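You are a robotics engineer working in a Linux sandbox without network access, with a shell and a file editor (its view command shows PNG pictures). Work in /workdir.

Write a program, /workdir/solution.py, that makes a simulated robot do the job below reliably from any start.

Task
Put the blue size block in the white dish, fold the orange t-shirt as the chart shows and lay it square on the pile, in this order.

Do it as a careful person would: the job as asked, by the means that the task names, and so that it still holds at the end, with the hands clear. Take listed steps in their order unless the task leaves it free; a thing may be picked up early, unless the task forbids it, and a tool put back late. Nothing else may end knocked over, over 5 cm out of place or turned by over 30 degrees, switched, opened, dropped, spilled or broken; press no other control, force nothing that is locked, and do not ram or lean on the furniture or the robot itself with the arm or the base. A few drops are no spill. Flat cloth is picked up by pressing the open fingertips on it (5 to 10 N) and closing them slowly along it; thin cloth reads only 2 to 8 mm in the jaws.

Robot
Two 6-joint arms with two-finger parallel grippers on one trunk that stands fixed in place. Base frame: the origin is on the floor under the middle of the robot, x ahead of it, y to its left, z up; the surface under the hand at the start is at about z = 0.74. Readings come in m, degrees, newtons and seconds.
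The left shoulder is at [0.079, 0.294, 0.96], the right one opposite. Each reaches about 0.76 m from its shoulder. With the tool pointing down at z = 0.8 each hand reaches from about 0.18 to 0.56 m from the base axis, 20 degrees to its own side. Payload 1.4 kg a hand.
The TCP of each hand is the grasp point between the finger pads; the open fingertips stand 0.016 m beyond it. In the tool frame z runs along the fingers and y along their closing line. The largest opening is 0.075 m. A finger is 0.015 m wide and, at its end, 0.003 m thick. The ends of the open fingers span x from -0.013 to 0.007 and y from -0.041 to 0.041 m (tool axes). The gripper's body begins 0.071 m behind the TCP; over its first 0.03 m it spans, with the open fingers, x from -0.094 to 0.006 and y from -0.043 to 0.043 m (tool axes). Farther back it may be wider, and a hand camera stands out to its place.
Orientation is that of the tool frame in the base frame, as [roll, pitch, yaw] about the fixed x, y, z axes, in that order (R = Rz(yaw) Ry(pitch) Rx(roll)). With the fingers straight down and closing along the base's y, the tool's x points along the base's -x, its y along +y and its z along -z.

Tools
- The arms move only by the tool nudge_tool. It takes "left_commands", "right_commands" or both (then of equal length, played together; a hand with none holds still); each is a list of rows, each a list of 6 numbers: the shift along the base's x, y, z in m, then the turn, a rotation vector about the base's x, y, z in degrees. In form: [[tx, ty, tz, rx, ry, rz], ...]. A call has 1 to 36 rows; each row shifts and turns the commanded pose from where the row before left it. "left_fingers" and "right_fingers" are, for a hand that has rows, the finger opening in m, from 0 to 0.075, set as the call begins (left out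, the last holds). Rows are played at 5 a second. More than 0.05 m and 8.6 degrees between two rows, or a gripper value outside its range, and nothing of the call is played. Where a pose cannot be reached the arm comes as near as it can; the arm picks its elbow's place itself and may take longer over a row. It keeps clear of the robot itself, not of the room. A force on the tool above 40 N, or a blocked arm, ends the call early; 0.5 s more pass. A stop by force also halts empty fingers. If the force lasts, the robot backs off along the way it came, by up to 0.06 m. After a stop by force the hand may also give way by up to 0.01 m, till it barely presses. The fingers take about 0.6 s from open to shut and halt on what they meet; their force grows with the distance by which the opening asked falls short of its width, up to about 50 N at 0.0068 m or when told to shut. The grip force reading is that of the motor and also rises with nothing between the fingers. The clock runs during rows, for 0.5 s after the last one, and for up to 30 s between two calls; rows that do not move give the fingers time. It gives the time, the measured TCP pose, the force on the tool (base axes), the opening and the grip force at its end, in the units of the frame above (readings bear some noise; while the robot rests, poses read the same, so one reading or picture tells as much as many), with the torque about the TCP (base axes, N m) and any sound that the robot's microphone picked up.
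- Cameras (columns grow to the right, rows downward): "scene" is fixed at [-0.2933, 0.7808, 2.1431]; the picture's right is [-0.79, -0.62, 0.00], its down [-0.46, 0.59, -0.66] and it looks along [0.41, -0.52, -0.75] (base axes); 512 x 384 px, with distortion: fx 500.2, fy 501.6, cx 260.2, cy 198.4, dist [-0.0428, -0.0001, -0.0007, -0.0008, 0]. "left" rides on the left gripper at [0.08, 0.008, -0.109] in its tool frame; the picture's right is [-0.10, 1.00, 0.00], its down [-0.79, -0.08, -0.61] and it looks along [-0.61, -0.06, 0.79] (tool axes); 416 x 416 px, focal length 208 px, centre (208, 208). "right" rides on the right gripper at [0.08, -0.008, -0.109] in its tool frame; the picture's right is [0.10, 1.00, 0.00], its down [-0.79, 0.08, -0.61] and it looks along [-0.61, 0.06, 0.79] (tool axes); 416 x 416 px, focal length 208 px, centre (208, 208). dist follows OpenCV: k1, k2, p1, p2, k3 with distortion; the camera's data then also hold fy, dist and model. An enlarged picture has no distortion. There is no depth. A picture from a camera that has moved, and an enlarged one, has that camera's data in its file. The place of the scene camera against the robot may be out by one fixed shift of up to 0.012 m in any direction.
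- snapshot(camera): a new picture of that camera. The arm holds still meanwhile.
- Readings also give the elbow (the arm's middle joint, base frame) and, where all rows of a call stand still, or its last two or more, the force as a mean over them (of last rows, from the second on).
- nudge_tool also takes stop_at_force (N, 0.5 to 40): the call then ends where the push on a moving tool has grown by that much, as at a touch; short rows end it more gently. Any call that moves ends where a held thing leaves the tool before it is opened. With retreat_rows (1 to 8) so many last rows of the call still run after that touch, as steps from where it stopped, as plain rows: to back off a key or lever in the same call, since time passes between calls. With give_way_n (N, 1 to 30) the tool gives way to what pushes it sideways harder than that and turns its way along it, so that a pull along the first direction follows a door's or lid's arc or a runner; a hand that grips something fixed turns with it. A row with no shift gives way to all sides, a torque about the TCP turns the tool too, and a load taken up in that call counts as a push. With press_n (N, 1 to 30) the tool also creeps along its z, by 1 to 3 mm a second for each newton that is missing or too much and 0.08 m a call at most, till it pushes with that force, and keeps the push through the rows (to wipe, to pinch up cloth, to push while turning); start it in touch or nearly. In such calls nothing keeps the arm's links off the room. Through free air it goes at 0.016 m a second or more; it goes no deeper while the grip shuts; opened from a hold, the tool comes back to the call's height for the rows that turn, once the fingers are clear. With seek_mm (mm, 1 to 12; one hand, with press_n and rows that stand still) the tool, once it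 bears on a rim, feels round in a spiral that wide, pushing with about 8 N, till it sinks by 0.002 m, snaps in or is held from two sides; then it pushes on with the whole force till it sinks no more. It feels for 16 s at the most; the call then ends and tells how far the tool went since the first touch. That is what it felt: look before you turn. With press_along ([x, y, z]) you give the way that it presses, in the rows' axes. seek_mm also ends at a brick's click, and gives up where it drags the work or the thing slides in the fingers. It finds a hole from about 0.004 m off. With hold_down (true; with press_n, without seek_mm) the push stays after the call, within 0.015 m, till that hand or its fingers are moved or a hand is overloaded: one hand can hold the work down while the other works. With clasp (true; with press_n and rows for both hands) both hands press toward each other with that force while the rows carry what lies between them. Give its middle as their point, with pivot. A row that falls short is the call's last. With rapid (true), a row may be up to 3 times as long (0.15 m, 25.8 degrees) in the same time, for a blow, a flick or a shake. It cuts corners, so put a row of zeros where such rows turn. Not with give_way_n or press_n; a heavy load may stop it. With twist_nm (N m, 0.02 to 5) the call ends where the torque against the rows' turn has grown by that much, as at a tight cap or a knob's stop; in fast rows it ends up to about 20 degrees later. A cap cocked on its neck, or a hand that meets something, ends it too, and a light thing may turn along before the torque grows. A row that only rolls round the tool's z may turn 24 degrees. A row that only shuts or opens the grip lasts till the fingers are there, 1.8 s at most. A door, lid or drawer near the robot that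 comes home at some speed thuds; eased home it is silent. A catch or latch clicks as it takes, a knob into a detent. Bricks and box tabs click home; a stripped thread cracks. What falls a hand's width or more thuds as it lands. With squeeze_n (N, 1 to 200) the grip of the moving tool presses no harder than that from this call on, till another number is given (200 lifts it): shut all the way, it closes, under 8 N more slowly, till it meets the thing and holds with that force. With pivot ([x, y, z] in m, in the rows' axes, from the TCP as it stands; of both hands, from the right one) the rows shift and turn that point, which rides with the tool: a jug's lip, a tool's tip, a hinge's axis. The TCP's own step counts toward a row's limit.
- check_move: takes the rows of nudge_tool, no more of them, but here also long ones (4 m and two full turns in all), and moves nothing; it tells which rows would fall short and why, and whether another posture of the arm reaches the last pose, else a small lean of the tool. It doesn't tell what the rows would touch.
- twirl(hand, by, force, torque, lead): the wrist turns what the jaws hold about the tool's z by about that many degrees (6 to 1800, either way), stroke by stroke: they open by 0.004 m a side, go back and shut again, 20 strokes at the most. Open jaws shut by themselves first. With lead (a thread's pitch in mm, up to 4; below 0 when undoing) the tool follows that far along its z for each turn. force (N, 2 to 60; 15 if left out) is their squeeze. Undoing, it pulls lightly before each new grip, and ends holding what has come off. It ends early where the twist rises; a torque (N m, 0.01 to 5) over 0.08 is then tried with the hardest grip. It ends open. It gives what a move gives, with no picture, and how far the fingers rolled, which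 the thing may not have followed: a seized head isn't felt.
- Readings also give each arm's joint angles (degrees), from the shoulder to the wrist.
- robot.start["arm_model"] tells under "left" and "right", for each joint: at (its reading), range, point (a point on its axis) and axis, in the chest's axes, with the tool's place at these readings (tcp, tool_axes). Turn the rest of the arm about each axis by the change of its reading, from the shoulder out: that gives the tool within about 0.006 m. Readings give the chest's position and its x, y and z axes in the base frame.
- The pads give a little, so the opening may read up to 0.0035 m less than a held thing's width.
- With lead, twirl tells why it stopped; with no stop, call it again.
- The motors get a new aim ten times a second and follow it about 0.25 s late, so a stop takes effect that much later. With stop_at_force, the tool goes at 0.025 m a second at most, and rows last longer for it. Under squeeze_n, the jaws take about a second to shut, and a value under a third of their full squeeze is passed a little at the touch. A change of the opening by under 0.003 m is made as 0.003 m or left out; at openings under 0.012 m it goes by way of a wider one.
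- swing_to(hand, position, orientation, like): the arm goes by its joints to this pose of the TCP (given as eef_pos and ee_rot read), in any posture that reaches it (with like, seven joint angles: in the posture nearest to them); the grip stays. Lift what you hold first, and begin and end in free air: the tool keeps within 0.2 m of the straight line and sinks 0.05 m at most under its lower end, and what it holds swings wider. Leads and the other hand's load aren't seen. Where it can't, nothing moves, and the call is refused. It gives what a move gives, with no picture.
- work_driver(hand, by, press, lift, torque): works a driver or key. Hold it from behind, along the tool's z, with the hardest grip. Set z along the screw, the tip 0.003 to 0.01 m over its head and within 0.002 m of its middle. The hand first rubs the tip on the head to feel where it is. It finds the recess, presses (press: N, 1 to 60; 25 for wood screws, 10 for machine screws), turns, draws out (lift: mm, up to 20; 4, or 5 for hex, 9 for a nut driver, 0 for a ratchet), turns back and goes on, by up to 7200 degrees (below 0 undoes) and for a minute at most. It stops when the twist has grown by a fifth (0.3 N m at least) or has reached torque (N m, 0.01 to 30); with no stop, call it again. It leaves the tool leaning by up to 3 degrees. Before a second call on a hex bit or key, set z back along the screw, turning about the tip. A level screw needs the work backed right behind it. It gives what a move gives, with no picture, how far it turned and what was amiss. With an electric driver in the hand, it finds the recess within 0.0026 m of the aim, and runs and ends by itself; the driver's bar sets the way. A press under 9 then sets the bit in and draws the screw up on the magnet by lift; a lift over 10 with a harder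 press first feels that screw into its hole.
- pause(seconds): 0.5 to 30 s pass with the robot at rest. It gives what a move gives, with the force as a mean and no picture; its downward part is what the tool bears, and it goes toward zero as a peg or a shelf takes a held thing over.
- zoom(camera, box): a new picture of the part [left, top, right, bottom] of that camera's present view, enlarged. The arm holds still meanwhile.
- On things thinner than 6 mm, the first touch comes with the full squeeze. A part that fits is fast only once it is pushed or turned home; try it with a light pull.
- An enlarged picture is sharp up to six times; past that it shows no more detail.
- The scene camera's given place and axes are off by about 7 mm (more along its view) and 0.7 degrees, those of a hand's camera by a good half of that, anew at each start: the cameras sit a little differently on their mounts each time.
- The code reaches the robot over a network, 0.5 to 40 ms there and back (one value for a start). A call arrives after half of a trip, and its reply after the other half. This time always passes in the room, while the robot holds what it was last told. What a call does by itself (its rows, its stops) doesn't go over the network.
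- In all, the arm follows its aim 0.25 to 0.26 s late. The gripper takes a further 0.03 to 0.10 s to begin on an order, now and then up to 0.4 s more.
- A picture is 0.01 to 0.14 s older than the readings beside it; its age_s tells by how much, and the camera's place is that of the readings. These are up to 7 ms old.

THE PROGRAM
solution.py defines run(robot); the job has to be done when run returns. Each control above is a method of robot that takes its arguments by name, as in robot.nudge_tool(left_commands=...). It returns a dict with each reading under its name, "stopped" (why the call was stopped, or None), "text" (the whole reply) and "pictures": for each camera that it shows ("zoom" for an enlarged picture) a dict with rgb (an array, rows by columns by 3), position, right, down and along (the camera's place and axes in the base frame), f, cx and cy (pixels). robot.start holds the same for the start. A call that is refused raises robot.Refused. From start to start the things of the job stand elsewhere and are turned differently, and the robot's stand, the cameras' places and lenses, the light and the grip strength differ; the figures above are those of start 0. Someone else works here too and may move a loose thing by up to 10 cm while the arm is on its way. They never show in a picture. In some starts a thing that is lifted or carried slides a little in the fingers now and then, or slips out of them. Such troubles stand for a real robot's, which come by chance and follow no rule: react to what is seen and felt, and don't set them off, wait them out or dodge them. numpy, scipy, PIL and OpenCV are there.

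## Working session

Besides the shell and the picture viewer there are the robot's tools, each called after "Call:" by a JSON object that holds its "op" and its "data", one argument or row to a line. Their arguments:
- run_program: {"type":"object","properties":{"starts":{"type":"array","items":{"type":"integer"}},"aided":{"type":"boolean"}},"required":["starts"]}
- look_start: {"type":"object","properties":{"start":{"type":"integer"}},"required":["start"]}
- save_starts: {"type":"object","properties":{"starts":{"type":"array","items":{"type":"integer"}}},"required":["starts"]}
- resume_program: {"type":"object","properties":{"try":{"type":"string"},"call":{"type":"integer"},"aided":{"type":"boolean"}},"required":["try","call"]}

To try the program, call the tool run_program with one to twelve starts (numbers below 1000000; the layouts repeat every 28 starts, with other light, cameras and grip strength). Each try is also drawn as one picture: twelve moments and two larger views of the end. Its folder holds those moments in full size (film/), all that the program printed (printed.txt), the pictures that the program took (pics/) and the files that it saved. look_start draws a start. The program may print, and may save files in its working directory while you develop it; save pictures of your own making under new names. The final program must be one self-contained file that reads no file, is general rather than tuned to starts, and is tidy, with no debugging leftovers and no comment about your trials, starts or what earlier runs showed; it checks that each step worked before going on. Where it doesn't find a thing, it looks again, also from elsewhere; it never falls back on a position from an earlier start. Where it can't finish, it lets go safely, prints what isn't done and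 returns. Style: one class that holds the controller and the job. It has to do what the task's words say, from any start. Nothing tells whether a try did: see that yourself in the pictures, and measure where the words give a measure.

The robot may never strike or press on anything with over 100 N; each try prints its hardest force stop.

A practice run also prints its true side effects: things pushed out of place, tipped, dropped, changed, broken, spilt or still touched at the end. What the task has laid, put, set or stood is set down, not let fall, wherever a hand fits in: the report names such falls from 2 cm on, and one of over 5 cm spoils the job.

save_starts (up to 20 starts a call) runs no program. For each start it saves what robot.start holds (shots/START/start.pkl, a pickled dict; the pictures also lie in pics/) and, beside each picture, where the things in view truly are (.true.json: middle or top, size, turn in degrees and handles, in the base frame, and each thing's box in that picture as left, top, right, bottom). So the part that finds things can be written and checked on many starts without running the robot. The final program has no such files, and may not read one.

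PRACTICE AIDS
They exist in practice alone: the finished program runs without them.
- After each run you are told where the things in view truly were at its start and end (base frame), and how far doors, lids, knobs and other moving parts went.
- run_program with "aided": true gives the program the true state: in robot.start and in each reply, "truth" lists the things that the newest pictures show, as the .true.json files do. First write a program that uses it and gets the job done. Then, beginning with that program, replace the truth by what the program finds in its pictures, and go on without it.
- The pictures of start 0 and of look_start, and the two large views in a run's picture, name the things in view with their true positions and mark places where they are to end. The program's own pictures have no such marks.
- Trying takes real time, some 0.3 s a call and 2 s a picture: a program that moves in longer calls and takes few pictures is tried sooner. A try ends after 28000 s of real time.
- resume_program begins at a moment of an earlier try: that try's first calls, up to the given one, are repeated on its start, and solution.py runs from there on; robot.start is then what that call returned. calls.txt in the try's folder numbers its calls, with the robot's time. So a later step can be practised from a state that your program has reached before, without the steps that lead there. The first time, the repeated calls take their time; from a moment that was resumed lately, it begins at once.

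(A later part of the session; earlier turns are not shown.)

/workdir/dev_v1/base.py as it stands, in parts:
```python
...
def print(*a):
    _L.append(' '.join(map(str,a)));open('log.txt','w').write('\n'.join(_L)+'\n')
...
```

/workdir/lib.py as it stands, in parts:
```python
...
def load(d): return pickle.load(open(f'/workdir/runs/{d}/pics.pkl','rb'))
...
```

View /workdir/v/b.png

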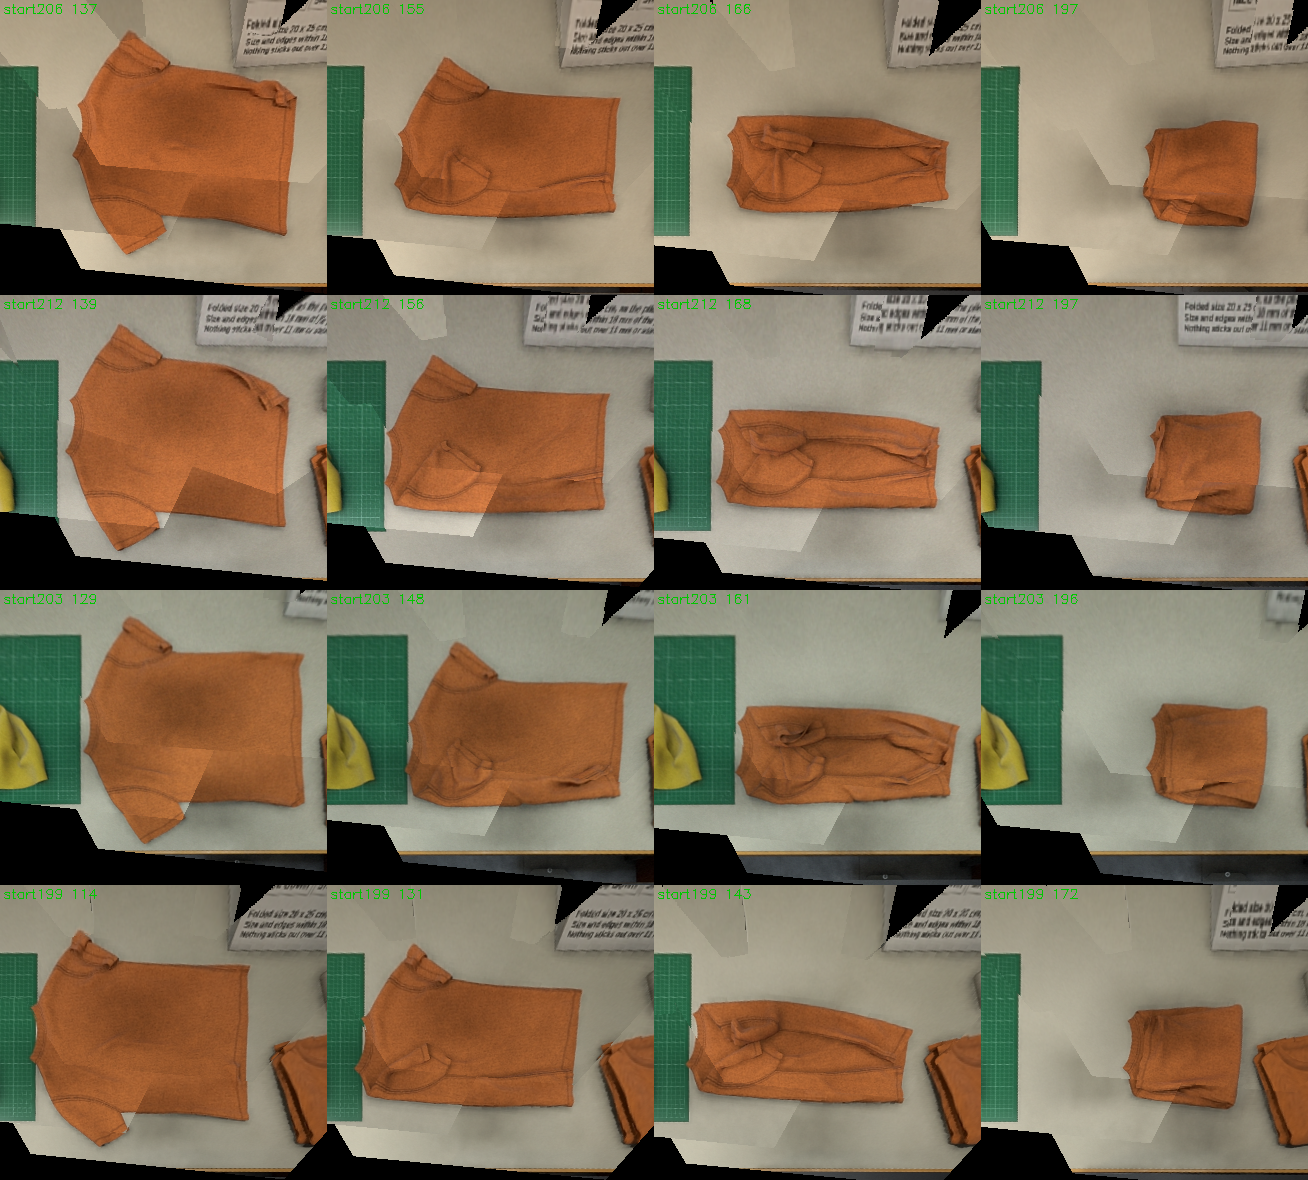

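```bash
cd /workdir; cat sk2.py sk3.py; cat src/b_see.py | head -125
```

```text
from lib import *
exec(open('t7.py').read().split('ims=[]')[1].split('for a in')[0])
rows=[];names=[]
for d in sorted(sum((glob.glob(f'runs/{r}_start*') for r in sys.argv[1:]),[])):
    A=load(d[5:]);ST=pickle.load(open(d+'/states.pkl','rb'))
    D=[p for p in A if p['tag']=='done' and p['hand']=='right'][-3:]
    if not D: continue
    ns=[n for n in sorted(ST) if ST[n]['state']['tag']=='packet' and all(v==0 for v in ST[n]['state']['opening'].values())]
    st=ST[ns[0]]['state'];F=Frame(*st['shirt'][1:]);t=ST[ns[0]]['truth']['orange t-shirt']
    g={h:F.uv(st['taken'][h][0]) for h in HANDS};N0=F.uv(t['neck']);m0=F.uv(t['centre'])
    T=ST[max(ST)]['truth'];e=T['orange t-shirt'];pe=Frame(*st['pile'][1:])
    mid,N=pe.uv(e['centre']),pe.uv(e['neck'])
    L=[l for l in open(d+'/log.txt') if l.startswith('PINCH packet')];gl=[float(l.split('] ')[1].split()[1]) for l in L if '] l' in l][-1];gr=[float(l.split('] ')[1].split()[1]) for l in L if '] r' in l][-1]
    G=FG(pe,(-.15,.15),(-.16,.17),0.001);o=plan_view(D[:1]+D[2:],G,0.066)
    uv=pe.uv(G.places);inner=(np.abs(uv)<[0.075,0.095]).all(-1);b=plan_view(D[:1]+D[2:],G,0.066,brightness)
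    w=inner&(o<0.4)&(b>np.median(b[inner]));w=largest_patch(ndimage.binary_closing(w,iterations=4))&w;q=uv[w];c=q.mean(0)
    low=q[q[:,1]<c[1]+0.1];ev=np.linalg.eigh(np.cov(q.T))[1][:,1];ang=wrap(bearing(ev),180)
    sil=largest_patch(layers(D,G,0.055,orangeness).min(0).filled(0)>0.5);u,v=uv[ndimage.binary_fill_holes(sil)].T
    l,r=extent(u,v,[-0.085,-0.04,0.04,0.085]);vv=extent(v,u,[-0.07,0,0.07])
    rows.append([*g['left']*1000,*g['right']*1000,(g['left'][1]-g['right'][1])*1000,N0[0]*1000,gl,gr,mid[0]*1000,N[0]*1000,c[0]*1000,ang,*l*1000,*r*1000,*vv[0]*1000,pe.yaw,F.yaw-90,pe.origin[0]*1000]);names.append(d[5:].replace('start',''))
    print(names[-1].ljust(8),' '.join(f'{v:4.0f}' for v in rows[-1]))
R=np.array(rows);cols='ul vl ur vr dv N0 gl gr mid N bar ang l0 l1 l2 l3 r0 r1 r2 r3 e0 e1 e2 pyaw yaw px'.split()
print(' '*8,' '.join(f'{v:>4}' for v in cols));print('mean    ',' '.join(f'{v:4.0f}' for v in R.mean(0)));print('std     ',' '.join(f'{v:4.1f}' for v in R.std(0)))
C=np.corrcoef(R.T)
for k in 'mid N bar ang'.split(): print(k.ljust(8),' '.join(f'{v*100:4.0f}' for v in C[cols.index(k)]))
pickle.dump((R,cols,names),open('sk2.pkl','wb'))
from lib import *
import re
R,cols,names=pickle.load(open('sk2.pkl','rb'));X=[]
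for n in names:
    d='runs/'+n.replace('_','_start');L=[l for l in open(d+'/log.txt') if re.match(r'#\d+ \S+ \S+ packet ',l)]
    def P(l): return [np.array(m.split(),float) for m in re.findall(r'\| [lr] \[(.*?)\]',l)],re.findall(r' y(-?\d+) l(-?\d+) t(-?\d+)',l),re.findall(r' e\[(.*?)\]',l)
    k=[i for i,l in enumerate(L) if P(l)[0][0][2]>1.0 and P(l)[0][0][1]<P(l)[0][1][1]+0.25 and P(l)[0][1][0]>0.4][-1]
    p,a,e=P(L[k]);X.append([(p[0][2]-p[1][2])*1000,float(a[0][1]),float(a[0][2]),float(a[1][1]),np.linalg.norm(p[0]-p[1])*1000,np.linalg.norm(p[0][:2]-[.06,.3])*1000])
    print(n,p[0],p[1],a,e,R[len(X)-1,[cols.index(c) for c in('N','mid','dv','N0')]].round())
X=np.array(X);print(X.mean(0),X.std(0))
for t in('N','mid'):
  y=R[:,cols.index(t)];B=R[:,[cols.index('dv'),cols.index('N0')]]
  for k in range(X.shape[1]):
    A=np.c_[np.ones(len(y)),B,X[:,k]];c=np.linalg.lstsq(A,y,rcond=None)[0];print(t,k,c,(y-A@c).std().round(1))


# ---------------------------------------------------------------- what the pictures show

def colours(picture):
    """The red, green and blue of a picture, without its camera's colour cast; over-exposed red is filled in."""
    rgb = cv2.GaussianBlur(picture["rgb"].astype(np.float32), (0, 0), 0.6) + 4
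    red, green, blue = np.moveaxis(rgb, 2, 0)
    rgb[..., 0] = np.where((red > 248) & (green < 240), np.maximum(red, green ** 2 / blue), red)
    grey = (free_view(picture) > 0) & (rgb.min(2) > 0.6 * rgb.max(2)) & (rgb.max(2) > 70)
    if grey.sum() > 2000:
        rgb = rgb / np.median(rgb[grey] / rgb[grey].mean(1, keepdims=True), axis=0)
    return np.moveaxis(rgb, 2, 0)


def excess(first, second, full):
    return np.clip((first - second) / (first + second) / full, 0, 1).astype(np.float32)


def orangeness(picture):
    red, green, blue = colours(picture)
    return excess(red, np.maximum(green, blue), 0.24)


def blueness(picture):
    red, green, blue = colours(picture)
    return excess(blue, np.maximum(red, green) + 8, 0.24)


def brightness(picture):
    return np.log(cv2.GaussianBlur(picture["rgb"].astype(np.float32).mean(2), (0, 0), 0.7) + 12)


def layers(pictures, grid, height, measure):
    """A measure of each picture, laid out on the grid at this height over the table; masked where it is hidden."""
    free = [255 * cv2.erode(free_view(picture), np.ones((7, 7), np.uint8), borderValue=0) for picture in pictures]
    return np.ma.array([grid.warp(picture, measure(picture), height) for picture in pictures],
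                       mask=[grid.warp(picture, view, height) < 250 for picture, view in zip(pictures, free)])


def sharpness(pictures, grid, height):
    """How large each cell of the grid shows in each picture."""
    cameras = np.array([picture["position"] for picture in pictures])[:, None, None]
    above = cameras[..., 2] - TABLE - height
    return above / np.hypot(np.linalg.norm(grid.places - cameras[..., :2], axis=-1), above) ** 3


def plan_view(pictures, grid, height, measure=orangeness):
    """A measure laid out on the grid, each cell from the pictures that see it best; 0 where none does."""
    return np.ma.average(layers(pictures, grid, height, measure), 0, sharpness(pictures, grid, height) ** 4).filled(0)


def rectangle(centre, yaw, length, width):
    along, across = heading(yaw) * length / 2, heading(yaw + 90) * width / 2
    return np.asarray(centre)[:2] + np.array([along + across, along - across, -along - across, -along + across])


def largest_patch(mask):
    labels, count = ndimage.label(mask)
    return labels == np.bincount(labels.ravel())[1:].argmax() + 1 if count else mask


class Frame:
    """Places on a garment: u across it, v from its lower end toward the collar, which lies at the bearing yaw."""

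    def __init__(self, origin, yaw, height=0.0):
        self.origin, self.yaw, self.height = np.array(origin, float), float(yaw), height
        self.axes = np.array([heading(yaw - 90), heading(yaw)])

    def place(self, uv):
        return self.origin + np.asarray(uv, float) @ self.axes

    def uv(self, places):
        return (np.asarray(places, float)[..., :2] - self.origin) @ self.axes.T


# Half of the spread shirt: hem, armpit, cuff, shoulder, neck and collar.
HALF_PATTERN = np.array([(0.168, 0.0), (0.171, 0.28), (0.2, 0.257), (0.255, 0.34), (0.152, 0.437),
                         (0.066, 0.471), (0.056, 0.484), (0.03, 0.475)])
PATTERN = np.r_[HALF_PATTERN, HALF_PATTERN[::-1] * [-1, 1]]
LENGTH = HALF_PATTERN[:, 1].max()


def signed_distance(grid, mask):
    """For each cell, how far it lies outside the mask."""
    return grid.step * (ndimage.distance_transform_edt(~mask) - ndimage.distance_transform_edt(mask))


def fit_pattern(outline, guess):
    """The frame of the spread shirt that has this outline; turned-over edges count little."""
    grid = Grid((-0.4, 0.4), (-0.15, 0.65), 0.002)
    outside = signed_distance(grid, grid.fill(PATTERN))

    def cost(x):
        miss = grid.read(outside, Frame(x[:2] / 100, x[2]).uv(outline)) / 0.005
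        return np.where(miss > 0, np.hypot(miss, 1) - 1, 0.4 * np.log1p(miss ** 2)).mean()

    start = np.r_[guess.origin * 100, guess.yaw]
    x = minimize(cost, start, method="Nelder-Mead", options={"initial_simplex": start + 3 * np.eye(4, 3)}).x
    return Frame(x[:2] / 100, x[2])


def extent(values, others, levels):
    """The least and the greatest of the values, among the places whose other coordinate is at each of these levels."""
    near = np.abs(others - np.asarray(levels, float)[:, None]) < 0.003
    values = np.ma.array(np.broadcast_to(values, near.shape), mask=~near)
    return values.min(1).filled(0), values.max(1).filled(0)


def fit_band(places, yaw):
    """The frame, width and length of a folded garment that covers these places, its collar near the bearing yaw."""
    frame = Frame(places.mean(0), yaw)
    for _ in range(3):
        u, v = frame.uv(places).T
        levels = np.linspace(v.min() + 0.03, v.max() - 0.05, 16)
        left, right = extent(u, v, levels)
        slope, middle = np.polyfit(levels, (left + right) / 2, 1)
        frame = Frame(frame.place([middle, 0]), frame.yaw - np.degrees(np.arctan(slope)))
    u, v = frame.uv(places).T
    end = np.median(extent(v, u, np.linspace(-0.06, 0.06, 9))[0])
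    return Frame(frame.place([0, end]), frame.yaw), np.median(right - left), v.max() - end
```

```bash
cd /workdir && cat src/b_things.py; cat dev/dev.py dev/common.py dev/e22.py; tail -22 runs/051_start206/calls.txt | cut -c1-200
```

```text
def mean_over(image, grid, outline):
    """For each cell, the image's mean over an outline that is given from that cell."""
    reach = grid.step * np.ceil(np.abs(outline).max() / grid.step + 1)
    kernel = Grid((-reach - grid.step, reach), (-reach - grid.step, reach), grid.step).fill(outline).astype(np.float32)
    return cv2.filter2D(image.astype(np.float32), -1, kernel / kernel.sum(), borderType=cv2.BORDER_CONSTANT)


def best_frame(grid, score, yaws):
    """The frame in which a score, given for all cells at each yaw, is highest; and that score."""
    for _ in range(2):
        scores = np.array([score(yaw) for yaw in yaws])
        k, row, column = np.unravel_index(scores.argmax(), scores.shape)
        frame = Frame(grid.places[row, column], yaws[k])
        yaws = frame.yaw + np.arange(-4, 4.1)
    return frame, scores.max()


def around(place, reach, step=0.002):
    return Grid((place[0] - reach, place[0] + reach), (place[1] - reach, place[1] + reach), step)


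WORK_PLACE = Grid((0.12, 0.85), (-0.5, 0.7), 0.002)
BLOCK = np.array([0.034, 0.06, 0.02])           # the size of each thing: ahead, across and up
DISH = np.array([0.082, 0.117, 0.02])
PILE = np.array([0.232, 0.196, 0.041])
CUFF = 0.095


def find_table_edge(pictures):
    """The x from which on the table is free, or None."""
    grid = Grid((0.05, 0.4), (-0.25, 0.4), 0.002)
    shades = layers(pictures, grid, 0, brightness)
    steps = np.ma.median(np.ma.median(np.abs(shades[:, 2:] - shades[:, :-2]), 0), 1).filled(0)
    return grid.places[1 + np.argmax(steps > 0.5 * steps.max()), 0, 0] if steps.max() > 0.06 else None


def find_pile(pictures, grid=WORK_PLACE):
    """The middle of the pile and the bearing of its collars, or None."""
    coloured = layers(pictures, grid, 0.032, lambda picture: cv2.morphologyEx(
        orangeness(picture) + blueness(picture), cv2.MORPH_CLOSE, np.ones((5, 5))))
    solid = ndimage.binary_fill_holes(ndimage.binary_closing(coloured.min(0).filled(0) > 0.5, iterations=3))

    def score(yaw):
        inner, outer = (mean_over(solid, grid, rectangle((0, 0), yaw, *PILE[:2] + more)) for more in (-0.02, 0.02))
        return inner - 0.35 * outer

    pile, _ = best_frame(grid, score, np.arange(-48, 49, 6))
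    if solid[grid.fill(rectangle(pile.origin, pile.yaw, *PILE[:2]))].mean() < 0.8:
        return None
    solid &= grid.fill(rectangle(pile.origin, pile.yaw, *PILE[:2] + 0.024))
    frame, _, length = fit_band(grid.places[solid], pile.yaw)
    return Frame(frame.place([0, PILE[0] / 2]), frame.yaw)


def lies_on(pile, place):
    return (np.abs(pile.uv(place)) < PILE[1::-1] / 2).all()


def bright_lines(pictures, grid, height, measure):
    """For each cell, from -1 to 1, how much a thin line there is brighter than what lies beside it."""
    shades = layers(pictures, grid, height, measure).filled(np.nan)
    lines = ndimage.gaussian_filter(shades, (0, 0.8, 0.8)) - ndimage.gaussian_filter(shades, (0, 2, 2), truncate=2.5)
    return np.ma.average(np.ma.masked_invalid(np.tanh(lines / 0.04)), 0, sharpness(pictures, grid, height) ** 2).filled(0)


def find_dish(pictures):
    """The likeliest frame of the dish, and how sure that is. Its rim shows as a bright line, its near foot as a dark one."""
    def uncoloured(picture):
        coloured = ndimage.binary_dilation(blueness(picture) + orangeness(picture) > 0.6, iterations=3)
        return np.where(coloured, np.nan, brightness(picture))

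    grid = Grid((0.32, 0.85), (-0.5, 0.25), 0.002)
    rim, foot = (bright_lines(pictures, grid, height, uncoloured) for height in (DISH[2], 0))

    def score(yaw):
        def side(k, beyond=0.0):
            facing = yaw + 90 * k
            return rectangle(heading(facing) * (DISH[k % 2] / 2 + beyond), facing, 0.002, DISH[1 - k % 2] - 0.008)

        sides = [mean_over(rim, grid, side(k)) for k in range(4)]
        floor = mean_over(np.abs(rim), grid, rectangle((0, 0), yaw, *DISH[:2] - 0.03))
        return np.min(sides, 0) + np.mean(sides, 0) * (1 - 1.5 * mean_over(foot, grid, side(2, 0.002))) - floor

    return best_frame(grid, score, np.arange(-90, 90, 6))


def blue_patch(picture):
    """The pixels of the block's outline in a picture, or None where it isn't seen whole."""
    free = cv2.erode(free_view(picture), np.ones((5, 5), np.uint8), borderValue=0)
    patch = largest_patch(cv2.morphologyEx((blueness(picture) > 0.5) * free, cv2.MORPH_CLOSE, np.ones((3, 3))) > 0)
    if patch.sum() < 60 or (ndimage.binary_dilation(patch, iterations=2) > free).any():
        return None
    return cv2.convexHull(np.argwhere(patch)[:, ::-1].astype(np.int32))[:, 0]


def find_block(pictures, pile):
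    """The frame of the block, on the pile or on the table, or None."""
    sights = [(picture, patch) for picture in pictures for patch in [blue_patch(picture)] if patch is not None]
    if not sights:
        return None
    ways = heading(np.arange(0, 360, 22.5))

    def misses(x, support):
        corners = [at(xy, support + up) for xy in rectangle(x, x[2], *BLOCK[:2]) for up in (0, BLOCK[2])]
        return np.concatenate([(project(picture, corners) @ ways).max(0) - (patch @ ways).max(0) - 0.5
                               for picture, patch in sights])

    for support in (PILE[2], 0.002):
        middle = np.median([unproject(picture, patch.mean(0), support + 0.01) for picture, patch in sights], axis=0)
        fit = min((least_squares(misses, [*middle, yaw], args=[support], loss="cauchy", f_scale=2, x_scale=[1, 1, 2000])
                   for yaw in (-60, 0, 60)), key=lambda fit: fit.cost)
        if lies_on(pile, fit.x[:2]):
            break
    return Frame(fit.x[:2], wrap(fit.x[2], 180), support) if np.median(np.abs(fit.fun)) < 4 else None


def orange_cells(pictures, pile, height):
    """The cells of the work place beside the pile in which orange cloth shows."""
    box = np.array([at(xy, up) for xy in rectangle(pile.origin, pile.yaw, *PILE[:2] + 0.03) for up in (0, PILE[2])])

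    def beside_pile(picture):
        orange = orangeness(picture)
        if ((box - picture["position"]) @ picture["along"]).min() > 0.02:
            cv2.fillConvexPoly(orange, cv2.convexHull(project(picture, box).astype(np.int32)), 0)
        return orange

    cloth = (plan_view(pictures, WORK_PLACE, height, beside_pile) > 0.5) & ~WORK_PLACE.fill(box[::2])
    cloth[:, WORK_PLACE.places[0, :, 1] < pile.origin[1] - 0.1] = False
    return ndimage.binary_opening(cloth, cv2.getStructuringElement(cv2.MORPH_ELLIPSE, (7, 7)))


def find_cloth(pictures, pile, height=0.004):
    """The cells of the work place that the shirt covers."""
    return ndimage.binary_fill_holes(largest_patch(orange_cells(pictures, pile, height)))


def area(cloth):
    return cloth.sum() * WORK_PLACE.step ** 2


def find_cuff(cloth):
    """The frame of a sleeve that sticks out of the heap, from the middle of its cuff inward, or None."""
    if not cloth.any():
        return None
    grid = around(WORK_PLACE.places[cloth].mean(0), 0.25)
    cloth = WORK_PLACE.read(cloth.astype(np.float32), grid.places)

    def score(yaw):
        def share(u, v, width, length):
            return mean_over(cloth, grid, rectangle(Frame((0, 0), yaw).place([u, v]), yaw, length, width))

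        beside = share(-CUFF / 2 - 0.012, 0.02, 0.016, 0.04) + share(CUFF / 2 + 0.012, 0.02, 0.016, 0.04)
        return share(0, 0.02, CUFF - 0.006, 0.04) - share(0, -0.008, CUFF, 0.016) - beside / 2

    cuff, sureness = best_frame(grid, score, np.arange(-180, 180, 8))
    return cuff if sureness > 0.75 else None


def find_tip(cloth, toward):
    """The cloth's farthest place toward a bearing."""
    places = WORK_PLACE.places[cloth]
    return places[(places @ heading(toward)).argmax()]


def find_flap_corner(pictures, guess):
    """The frame of the hem corner that lies on top of the shirt near the guess: u along the hem, v along the side seam."""
    grid = around(guess.origin, 0.15, 0.0015)
    dark = -bright_lines(pictures, grid, 0.012, brightness)
    unlikely = (np.linalg.norm(grid.places - guess.origin, axis=-1) / 0.07) ** 2

    def score(yaw):
        def line(u, v, width, length):
            return mean_over(dark, grid, rectangle(Frame((0, 0), yaw).place([u, v]), yaw, length, width))

        return line(0.003, 0.045, 0.003, 0.08) + line(0.04, 0.015, 0.07, 0.002) + line(0.04, 0, 0.07, 0.001) / 2 - unlikely

    return best_frame(grid, score, guess.yaw + np.arange(-8, 9, 4))[0]

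# ======================================================== development only
import pickle, time, base64
STATES=b''
np.set_printoptions(precision=3,suppress=True,linewidth=220)
class Spy:
    def __init__(s,robot): s.r=robot; s.start=robot.start; s.Refused=robot.Refused; s.n=0; s.truth={}; s.take(robot.start)
    def take(s,r):
        for t in r.get('truth') or []:
            if t['name']=='folded orange t-shirt':
                s.truth['pile' if t['centre'][2]>0.76 else 'pile0']=t
            else: s.truth[t['name']+('_top' if 'top' in t else '')]=t
    def __getattr__(s,k):
        f=getattr(s.r,k)
        def g(**kw):
            s.n+=1; r=f(**kw); s.take(r); return r
        return g
class Dev(ShirtFolder):
    def __init__(s,robot):
        s.lines=[]; s.pics=[]; s.t0=time.time(); s.tag=''
        s.states={}
        super().__init__(Spy(robot))
        s.resumed=False
        for st in (pickle.loads(base64.b64decode(STATES)) if STATES else []):
            if robot.start['time']>0 and np.linalg.norm(st['pos']-np.r_[robot.start['left_eef_pos'],robot.start['right_eef_pos']])<0.006 and abs(st['time']-robot.start['time'])<3:
                s.__dict__.update({k:Frame(*v[1:]) if isinstance(v,tuple) and isinstance(v[0],str) else v for k,v in st['state'].items()});s.robot.truth={**st['truth'],**s.robot.truth};s.robot.n=st['n'];s.resumed=True
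                if 'give' not in st['state']: s.shifts={h:s.home_shift(h,s.errors[h]) for h in HANDS};s.aim={h:s.true_pose(h) for h in HANDS}
        assert s.resumed or robot.start['time']==0
    def mark(s):
        s.states[s.robot.n]=pickle.loads(pickle.dumps(dict(state=s.state(),truth=s.robot.truth,n=s.robot.n,time=s.reading['time'],pos=np.r_[s.reading['left_eef_pos'],s.reading['right_eef_pos']])))
    def say(s,*a):
        s.lines.append(' '.join(map(str,a))); open('log.txt','w').write('\n'.join(s.lines)+'\n')
    def move(s,*legs,**kw):
        r=super().move(*legs,**kw)
        s.say(f"#{s.robot.n} t{s.reading['time']:.1f} rt{time.time()-s.t0:.0f} {s.tag}",*[f"| {h[0]} {s.true_pose(h)[0]} e{((s.read_pose(h)[0]-s.commanded[h][0])*1000).round().astype(int)} gap{s.gap(h)*1000:.1f} {s.angles(h)}" for h in HANDS],r or '',*[l for l in s.reading['text'].split('\n') if not any(k in l for k in ('mean force','_eef','_ee_','_wrist','_finger_','_grip_','_joint','_elbow','chest','time:','joints allow','stops so','truth'))][:3])
        s.mark()
        return r
    def angles(s,h):
        R=s.true_pose(h)[1];y=R[:,1];yaw=bearing(y)-90
        return f" y{wrap(yaw):.0f} l{np.degrees(np.arctan2(R[:2,2]@heading(yaw),-R[2,2])):.0f} t{np.degrees(np.arcsin(y[2])):.0f}"+(f" OFF{off*1000:.0f}" if (off:=np.linalg.norm(s.commanded[h][0]+TIP*s.commanded[h][1][:,2]-forward_kinematics(h,inverse_kinematics(h,s.aim[h][0]-TIP*R[:,2]-s.shifts[h],R)[0]-s.errors[h][:6])[0]-TIP*s.commanded[h][1][:,2]))>0.004 else '')
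    def snap(s,hand):
        p=super().snap(hand); s.keep(p); return p
    def keep(s,p):
        q={k:v for k,v in p.items() if k!='given'}
        if 'given' in p: q['given']={k:v for k,v in p['given'].items() if k!='rgb'}
        q.update(tag=s.tag,call=s.robot.n,truth=dict(s.robot.truth),errors=dict(s.errors)); s.pics.append(q); s.mark()
    def scene(s):
        s.keep(dict(s.robot.snapshot(camera='scene')['pictures']['scene'],hand='scene'))
        if 'orange t-shirt' in s.robot.truth: s.say('   ',s.tag,'truth',s.corners().round(3).tolist(),s.robot.truth['orange t-shirt'].get('lies_open'))
    def corners(s):
        t=s.robot.truth['orange t-shirt']; return np.array(t['own_corners']+[t['neck']])
    def save(s): pickle.dump(s.pics,open('pics.pkl','wb')); pickle.dump(s.states,open('states.pkl','wb'))
    def state(s): return {k:(('Frame',v.origin,v.yaw,v.height) if isinstance(v,Frame) else v) for k,v in s.__dict__.items() if k not in("robot","reading","lines","pics","t0","states","resumed","pictures","cloth")}
def run(robot):
    d=Exp(robot)
    try: d.go()
    except Exception:
        import traceback; d.say(traceback.format_exc()); print(traceback.format_exc().strip().split('\n')[-1][:150])
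    finally: d.save()
def tagged(name,tag):
    def f(s,*a,**k):
        old=s.tag;s.tag=tag(s,*a) if callable(tag) else tag
        try: return getattr(super(Com,s),name)(*a,**k)
        finally: s.tag=old;s.mark()
    return f
class Com(Dev):
    take_stock=tagged('take_stock','survey');move_block=tagged('move_block','block');pick_block=tagged('pick_block','pick');put_block=tagged('put_block','put')
    sleeve_spot=tagged('sleeve_spot','S1');hem_spot=tagged('hem_spot','tip');shake_out=tagged('shake_out','shake');open_flap=tagged('open_flap','H1')
    lay_out=tagged('lay_out','lay_out');spread=tagged('spread','spread');smooth=tagged('smooth','smooth')
    fold_near_side=tagged('fold_near_side','flat');fold_far_side=tagged('fold_far_side','one')
    fold_in_half=tagged('fold_in_half','strip');stack=tagged('stack','packet');corner_spot=tagged('corner_spot',lambda s,h,*a:s.tag+h[0].upper())
    def look_at_pile(s):
        old=s.tag;s.tag='pile' if old=='packet' else 'done'
        P=super().look_at_pile();s.scene();s.tag=old;return P
    def overview(s,x,y):
        c=super().overview(x,y);s.tell();s.say('AREA',s.tag,round(area(c),3));return c
    def tell(s):
        if 'orange t-shirt' in s.robot.truth: s.say('   ',s.tag,'truth',s.corners().round(3).tolist(),s.robot.truth['orange t-shirt'].get('lies_open'),s.robot.truth['orange t-shirt']['top_z'])
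    def pinch(s,spots,*a):
        r=super().pinch(spots,*a);s.say('PINCH',s.tag,np.array(a),*[f"{h[0]} {s.gap(h)*1000:.1f}{s.angles(h)} F{np.linalg.norm(s.reading[h+'_wrist_force']):.0f}" for h in spots]);return r
    def take_side(s,*a):
        r=super().take_side(*a);s.say('TIPS',s.tag,s.shirt.origin,round(s.shirt.yaw,1),*r[0].values());return r
    def turn_side_over(s,side,lands,tools):
        s.say('LANDS',*[np.array(v) for v in lands.values()]);super().turn_side_over(side,lands,tools)
    def take_end(s,*a):
        r=super().take_end(*a);s.say('END',s.shirt.origin,round(s.shirt.yaw,1),round(r[0],3),np.array(list(r[1].values())));return r
    def collar_of(s,F,e):
        old=s.tag;s.tag='collar';v=super().collar_of(F,e);s.scene();s.tag=old
        s.say('COLLAR',np.array([e,v]),'truth',round(F.uv(s.corners()[4])[1]+0.011,3) if 'orange t-shirt' in s.robot.truth else None);return v
    def play(s,poses,fingers):
        r=super().play(poses,fingers)
        if r: s.say('STOP',s.tag,r[:110])
        return r
    def zoom(s,point,size=0.12):
        p=s.robot.snapshot(camera='scene')['pictures']['scene'];c=project(p,point);r=size*p['f']/np.linalg.norm(np.array(p['position'])-point)
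        c=np.clip(c,[r*4/3,r],[511-r*4/3,383-r]);box=[int(c[0]-r*4/3),int(c[1]-r),int(c[0]+r*4/3),int(c[1]+r)]
        s.keep(dict(s.robot.zoom(camera='scene',box=box)['pictures']['zoom'],hand='zoom'))
    def number(s):
        t=s.robot.start.get('truth') or [];c=[x['centre'] for x in t if x['name']=='blue size block']
        return {(284,-52):0,(288,-155):1,(420,-168):2,(323,-114):3,(293,-258):4,(279,-148):5,(356,-117):6,(348,-192):7,(314,-212):8,(365,-237):9,(336,-214):10,(427,-51):18}.get((round(c[0][0]*1000),round(c[0][1]*1000)) if c else 0,-1)

class Exp(Com):
    def open_flap(s):
        s.tag='laid';s.look(left=(at(s.aim['right'][0][:2]+[0.05,0.33],0.29),pointing(0)))
        s.tell();s.tag='spread';super().open_flap()
    def wipe(s,*a):
        old=s.tag;s.tag='wipe';super().wipe(*a);s.tag=old
    def let_go(s):
        import traceback;s.say('TROUBLE',traceback.format_exc().strip().split('\n')[-1]);s.tag='letgo';super().let_go()
    def go(s):
        s.work();s.tag='end';s.zoom(at(s.pile.origin,0.05),0.15);s.tell()
    def draw_out(s,f): s.say('DRAW');super().draw_out(f)
171 316.6 s nudge_tool
172 316.6 s snapshot
173 319.4 s nudge_tool
174 321.1 s nudge_tool
175 322.8 s nudge_tool
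176 325.2 s nudge_tool
177 325.2 s snapshot
178 328.4 s nudge_tool
179 330.1 s nudge_tool
180 332.9 s nudge_tool
181 337.4 s nudge_tool
182 342.3 s nudge_tool
183 343.5 s nudge_tool
184 345.1 s nudge_tool
185 348.0 s nudge_tool
186 350.6 s nudge_tool
187 350.7 s snapshot
188 352.1 s nudge_tool
189 352.1 s snapshot
190 353.7 s nudge_tool
191 354.9 s nudge_tool
192 354.9 s snapshot
```

```bash
cd /workdir && ls runs | sed 's/_start.*//' | uniq -c | tail -14; cp solution.py /tmp/final_v10.py; python3 - <<'E'
import pickle,numpy as np
np.set_printoptions(precision=2,suppress=True,linewidth=200)
R,cols,names=pickle.load(open('sk2.pkl','rb'))
print(len(R),names)
for t in ('N','mid','bar','ang'):
    y=R[:,cols.index(t)]
    print(t,'mean %.1f std %.1f'%(y.mean(),y.std()))
    for P in (['dv'],['N0'],['dv','N0'],['dv','N0','gl','gr'],['dv','N0','ul','ur'],['dv','N0','pyaw'],['dv','N0','px']):
        A=np.c_[np.ones(len(y)),R[:,[cols.index(c) for c in P]]];c=np.linalg.lstsq(A,y,rcond=None)[0];print('  ',P,c,(y-A@c).std().round(1))
print(R[:,[cols.index(c) for c in('dv','N0')]].mean(0),R[:,[cols.index(c) for c in('dv','N0')]].std(0))
E
```

```text
     12 033
     12 034
     12 039
      1 040
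      1 041
      1 042
      1 043
     12 044
      1 045
      1 046
      1 047
     12 048
     12 050
     12 051
v10 final built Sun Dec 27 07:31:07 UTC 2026
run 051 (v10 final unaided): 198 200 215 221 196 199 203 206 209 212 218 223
34 ['034_101', '034_84', '034_85', '034_86', '034_87', '034_88', '034_89', '034_90', '034_92', '034_95', '034_97', '039_102', '039_112', '039_118', '039_119', '039_121', '039_122', '039_124', '039_126', '039_127', '039_128', '039_129', '039_131', '044_140', '044_141', '044_143', '044_145', '044_147', '044_149', '044_151', '044_153', '044_155', '044_157', '044_158']
N mean 0.9 std 13.0
   ['dv'] [-2.72 -0.66] 12.0
   ['N0'] [15.53 -0.66] 11.3
   ['dv', 'N0'] [13.77 -0.86 -0.8 ] 9.3
   ['dv', 'N0', 'gl', 'gr'] [-15.49  -0.94  -0.78   0.79   3.51] 9.1
   ['dv', 'N0', 'ul', 'ur'] [24.2  -0.89 -0.82 -0.05  0.08] 9.3
   ['dv', 'N0', 'pyaw'] [14.48 -0.96 -0.82 -0.24] 8.8
   ['dv', 'N0', 'px'] [-1.08 -0.88 -0.79  0.04] 9.1
mid mean -1.9 std 5.5
   ['dv'] [-3.26 -0.24] 5.2
   ['N0'] [ 1.02 -0.13] 5.4
   ['dv', 'N0'] [ 0.44 -0.28 -0.18] 4.9
   ['dv', 'N0', 'gl', 'gr'] [ 3.02 -0.14 -0.12 -1.97  1.52] 4.7
   ['dv', 'N0', 'ul', 'ur'] [-9.23 -0.21 -0.08 -0.26 -0.37] 4.7
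   ['dv', 'N0', 'pyaw'] [ 0.79 -0.34 -0.19 -0.12] 4.7
   ['dv', 'N0', 'px'] [-4.12 -0.29 -0.18  0.01] 4.9
bar mean -1.0 std 9.6
   ['dv'] [-3.05 -0.36] 9.1
   ['N0'] [11.29 -0.56] 7.9
   ['dv', 'N0'] [10.21 -0.52 -0.64] 6.8
   ['dv', 'N0', 'gl', 'gr'] [21.11 -0.37 -0.59 -2.03  0.36] 6.7
   ['dv', 'N0', 'ul', 'ur'] [-41.91  -0.35  -0.47   0.02  -0.59] 6.1
   ['dv', 'N0', 'pyaw'] [10.24 -0.53 -0.64 -0.01] 6.8
   ['dv', 'N0', 'px'] [18.19 -0.51 -0.64 -0.02] 6.7
ang mean 0.8 std 4.0
   ['dv'] [0.91 0.03] 4.0
   ['N0'] [0.06 0.03] 4.0
   ['dv', 'N0'] [0.14 0.04 0.04] 4.0
   ['dv', 'N0', 'gl', 'gr'] [24.89  0.15  0.05 -1.28 -2.38] 3.7
   ['dv', 'N0', 'ul', 'ur'] [-23.46   0.15   0.17  -0.21  -0.48] 3.5
   ['dv', 'N0', 'pyaw'] [-0.17  0.09  0.05  0.11] 3.7
   ['dv', 'N0', 'px'] [ 2.32  0.04  0.04 -0.01] 3.9
[-5.55 22.1 ] [7.74 9.71]
```

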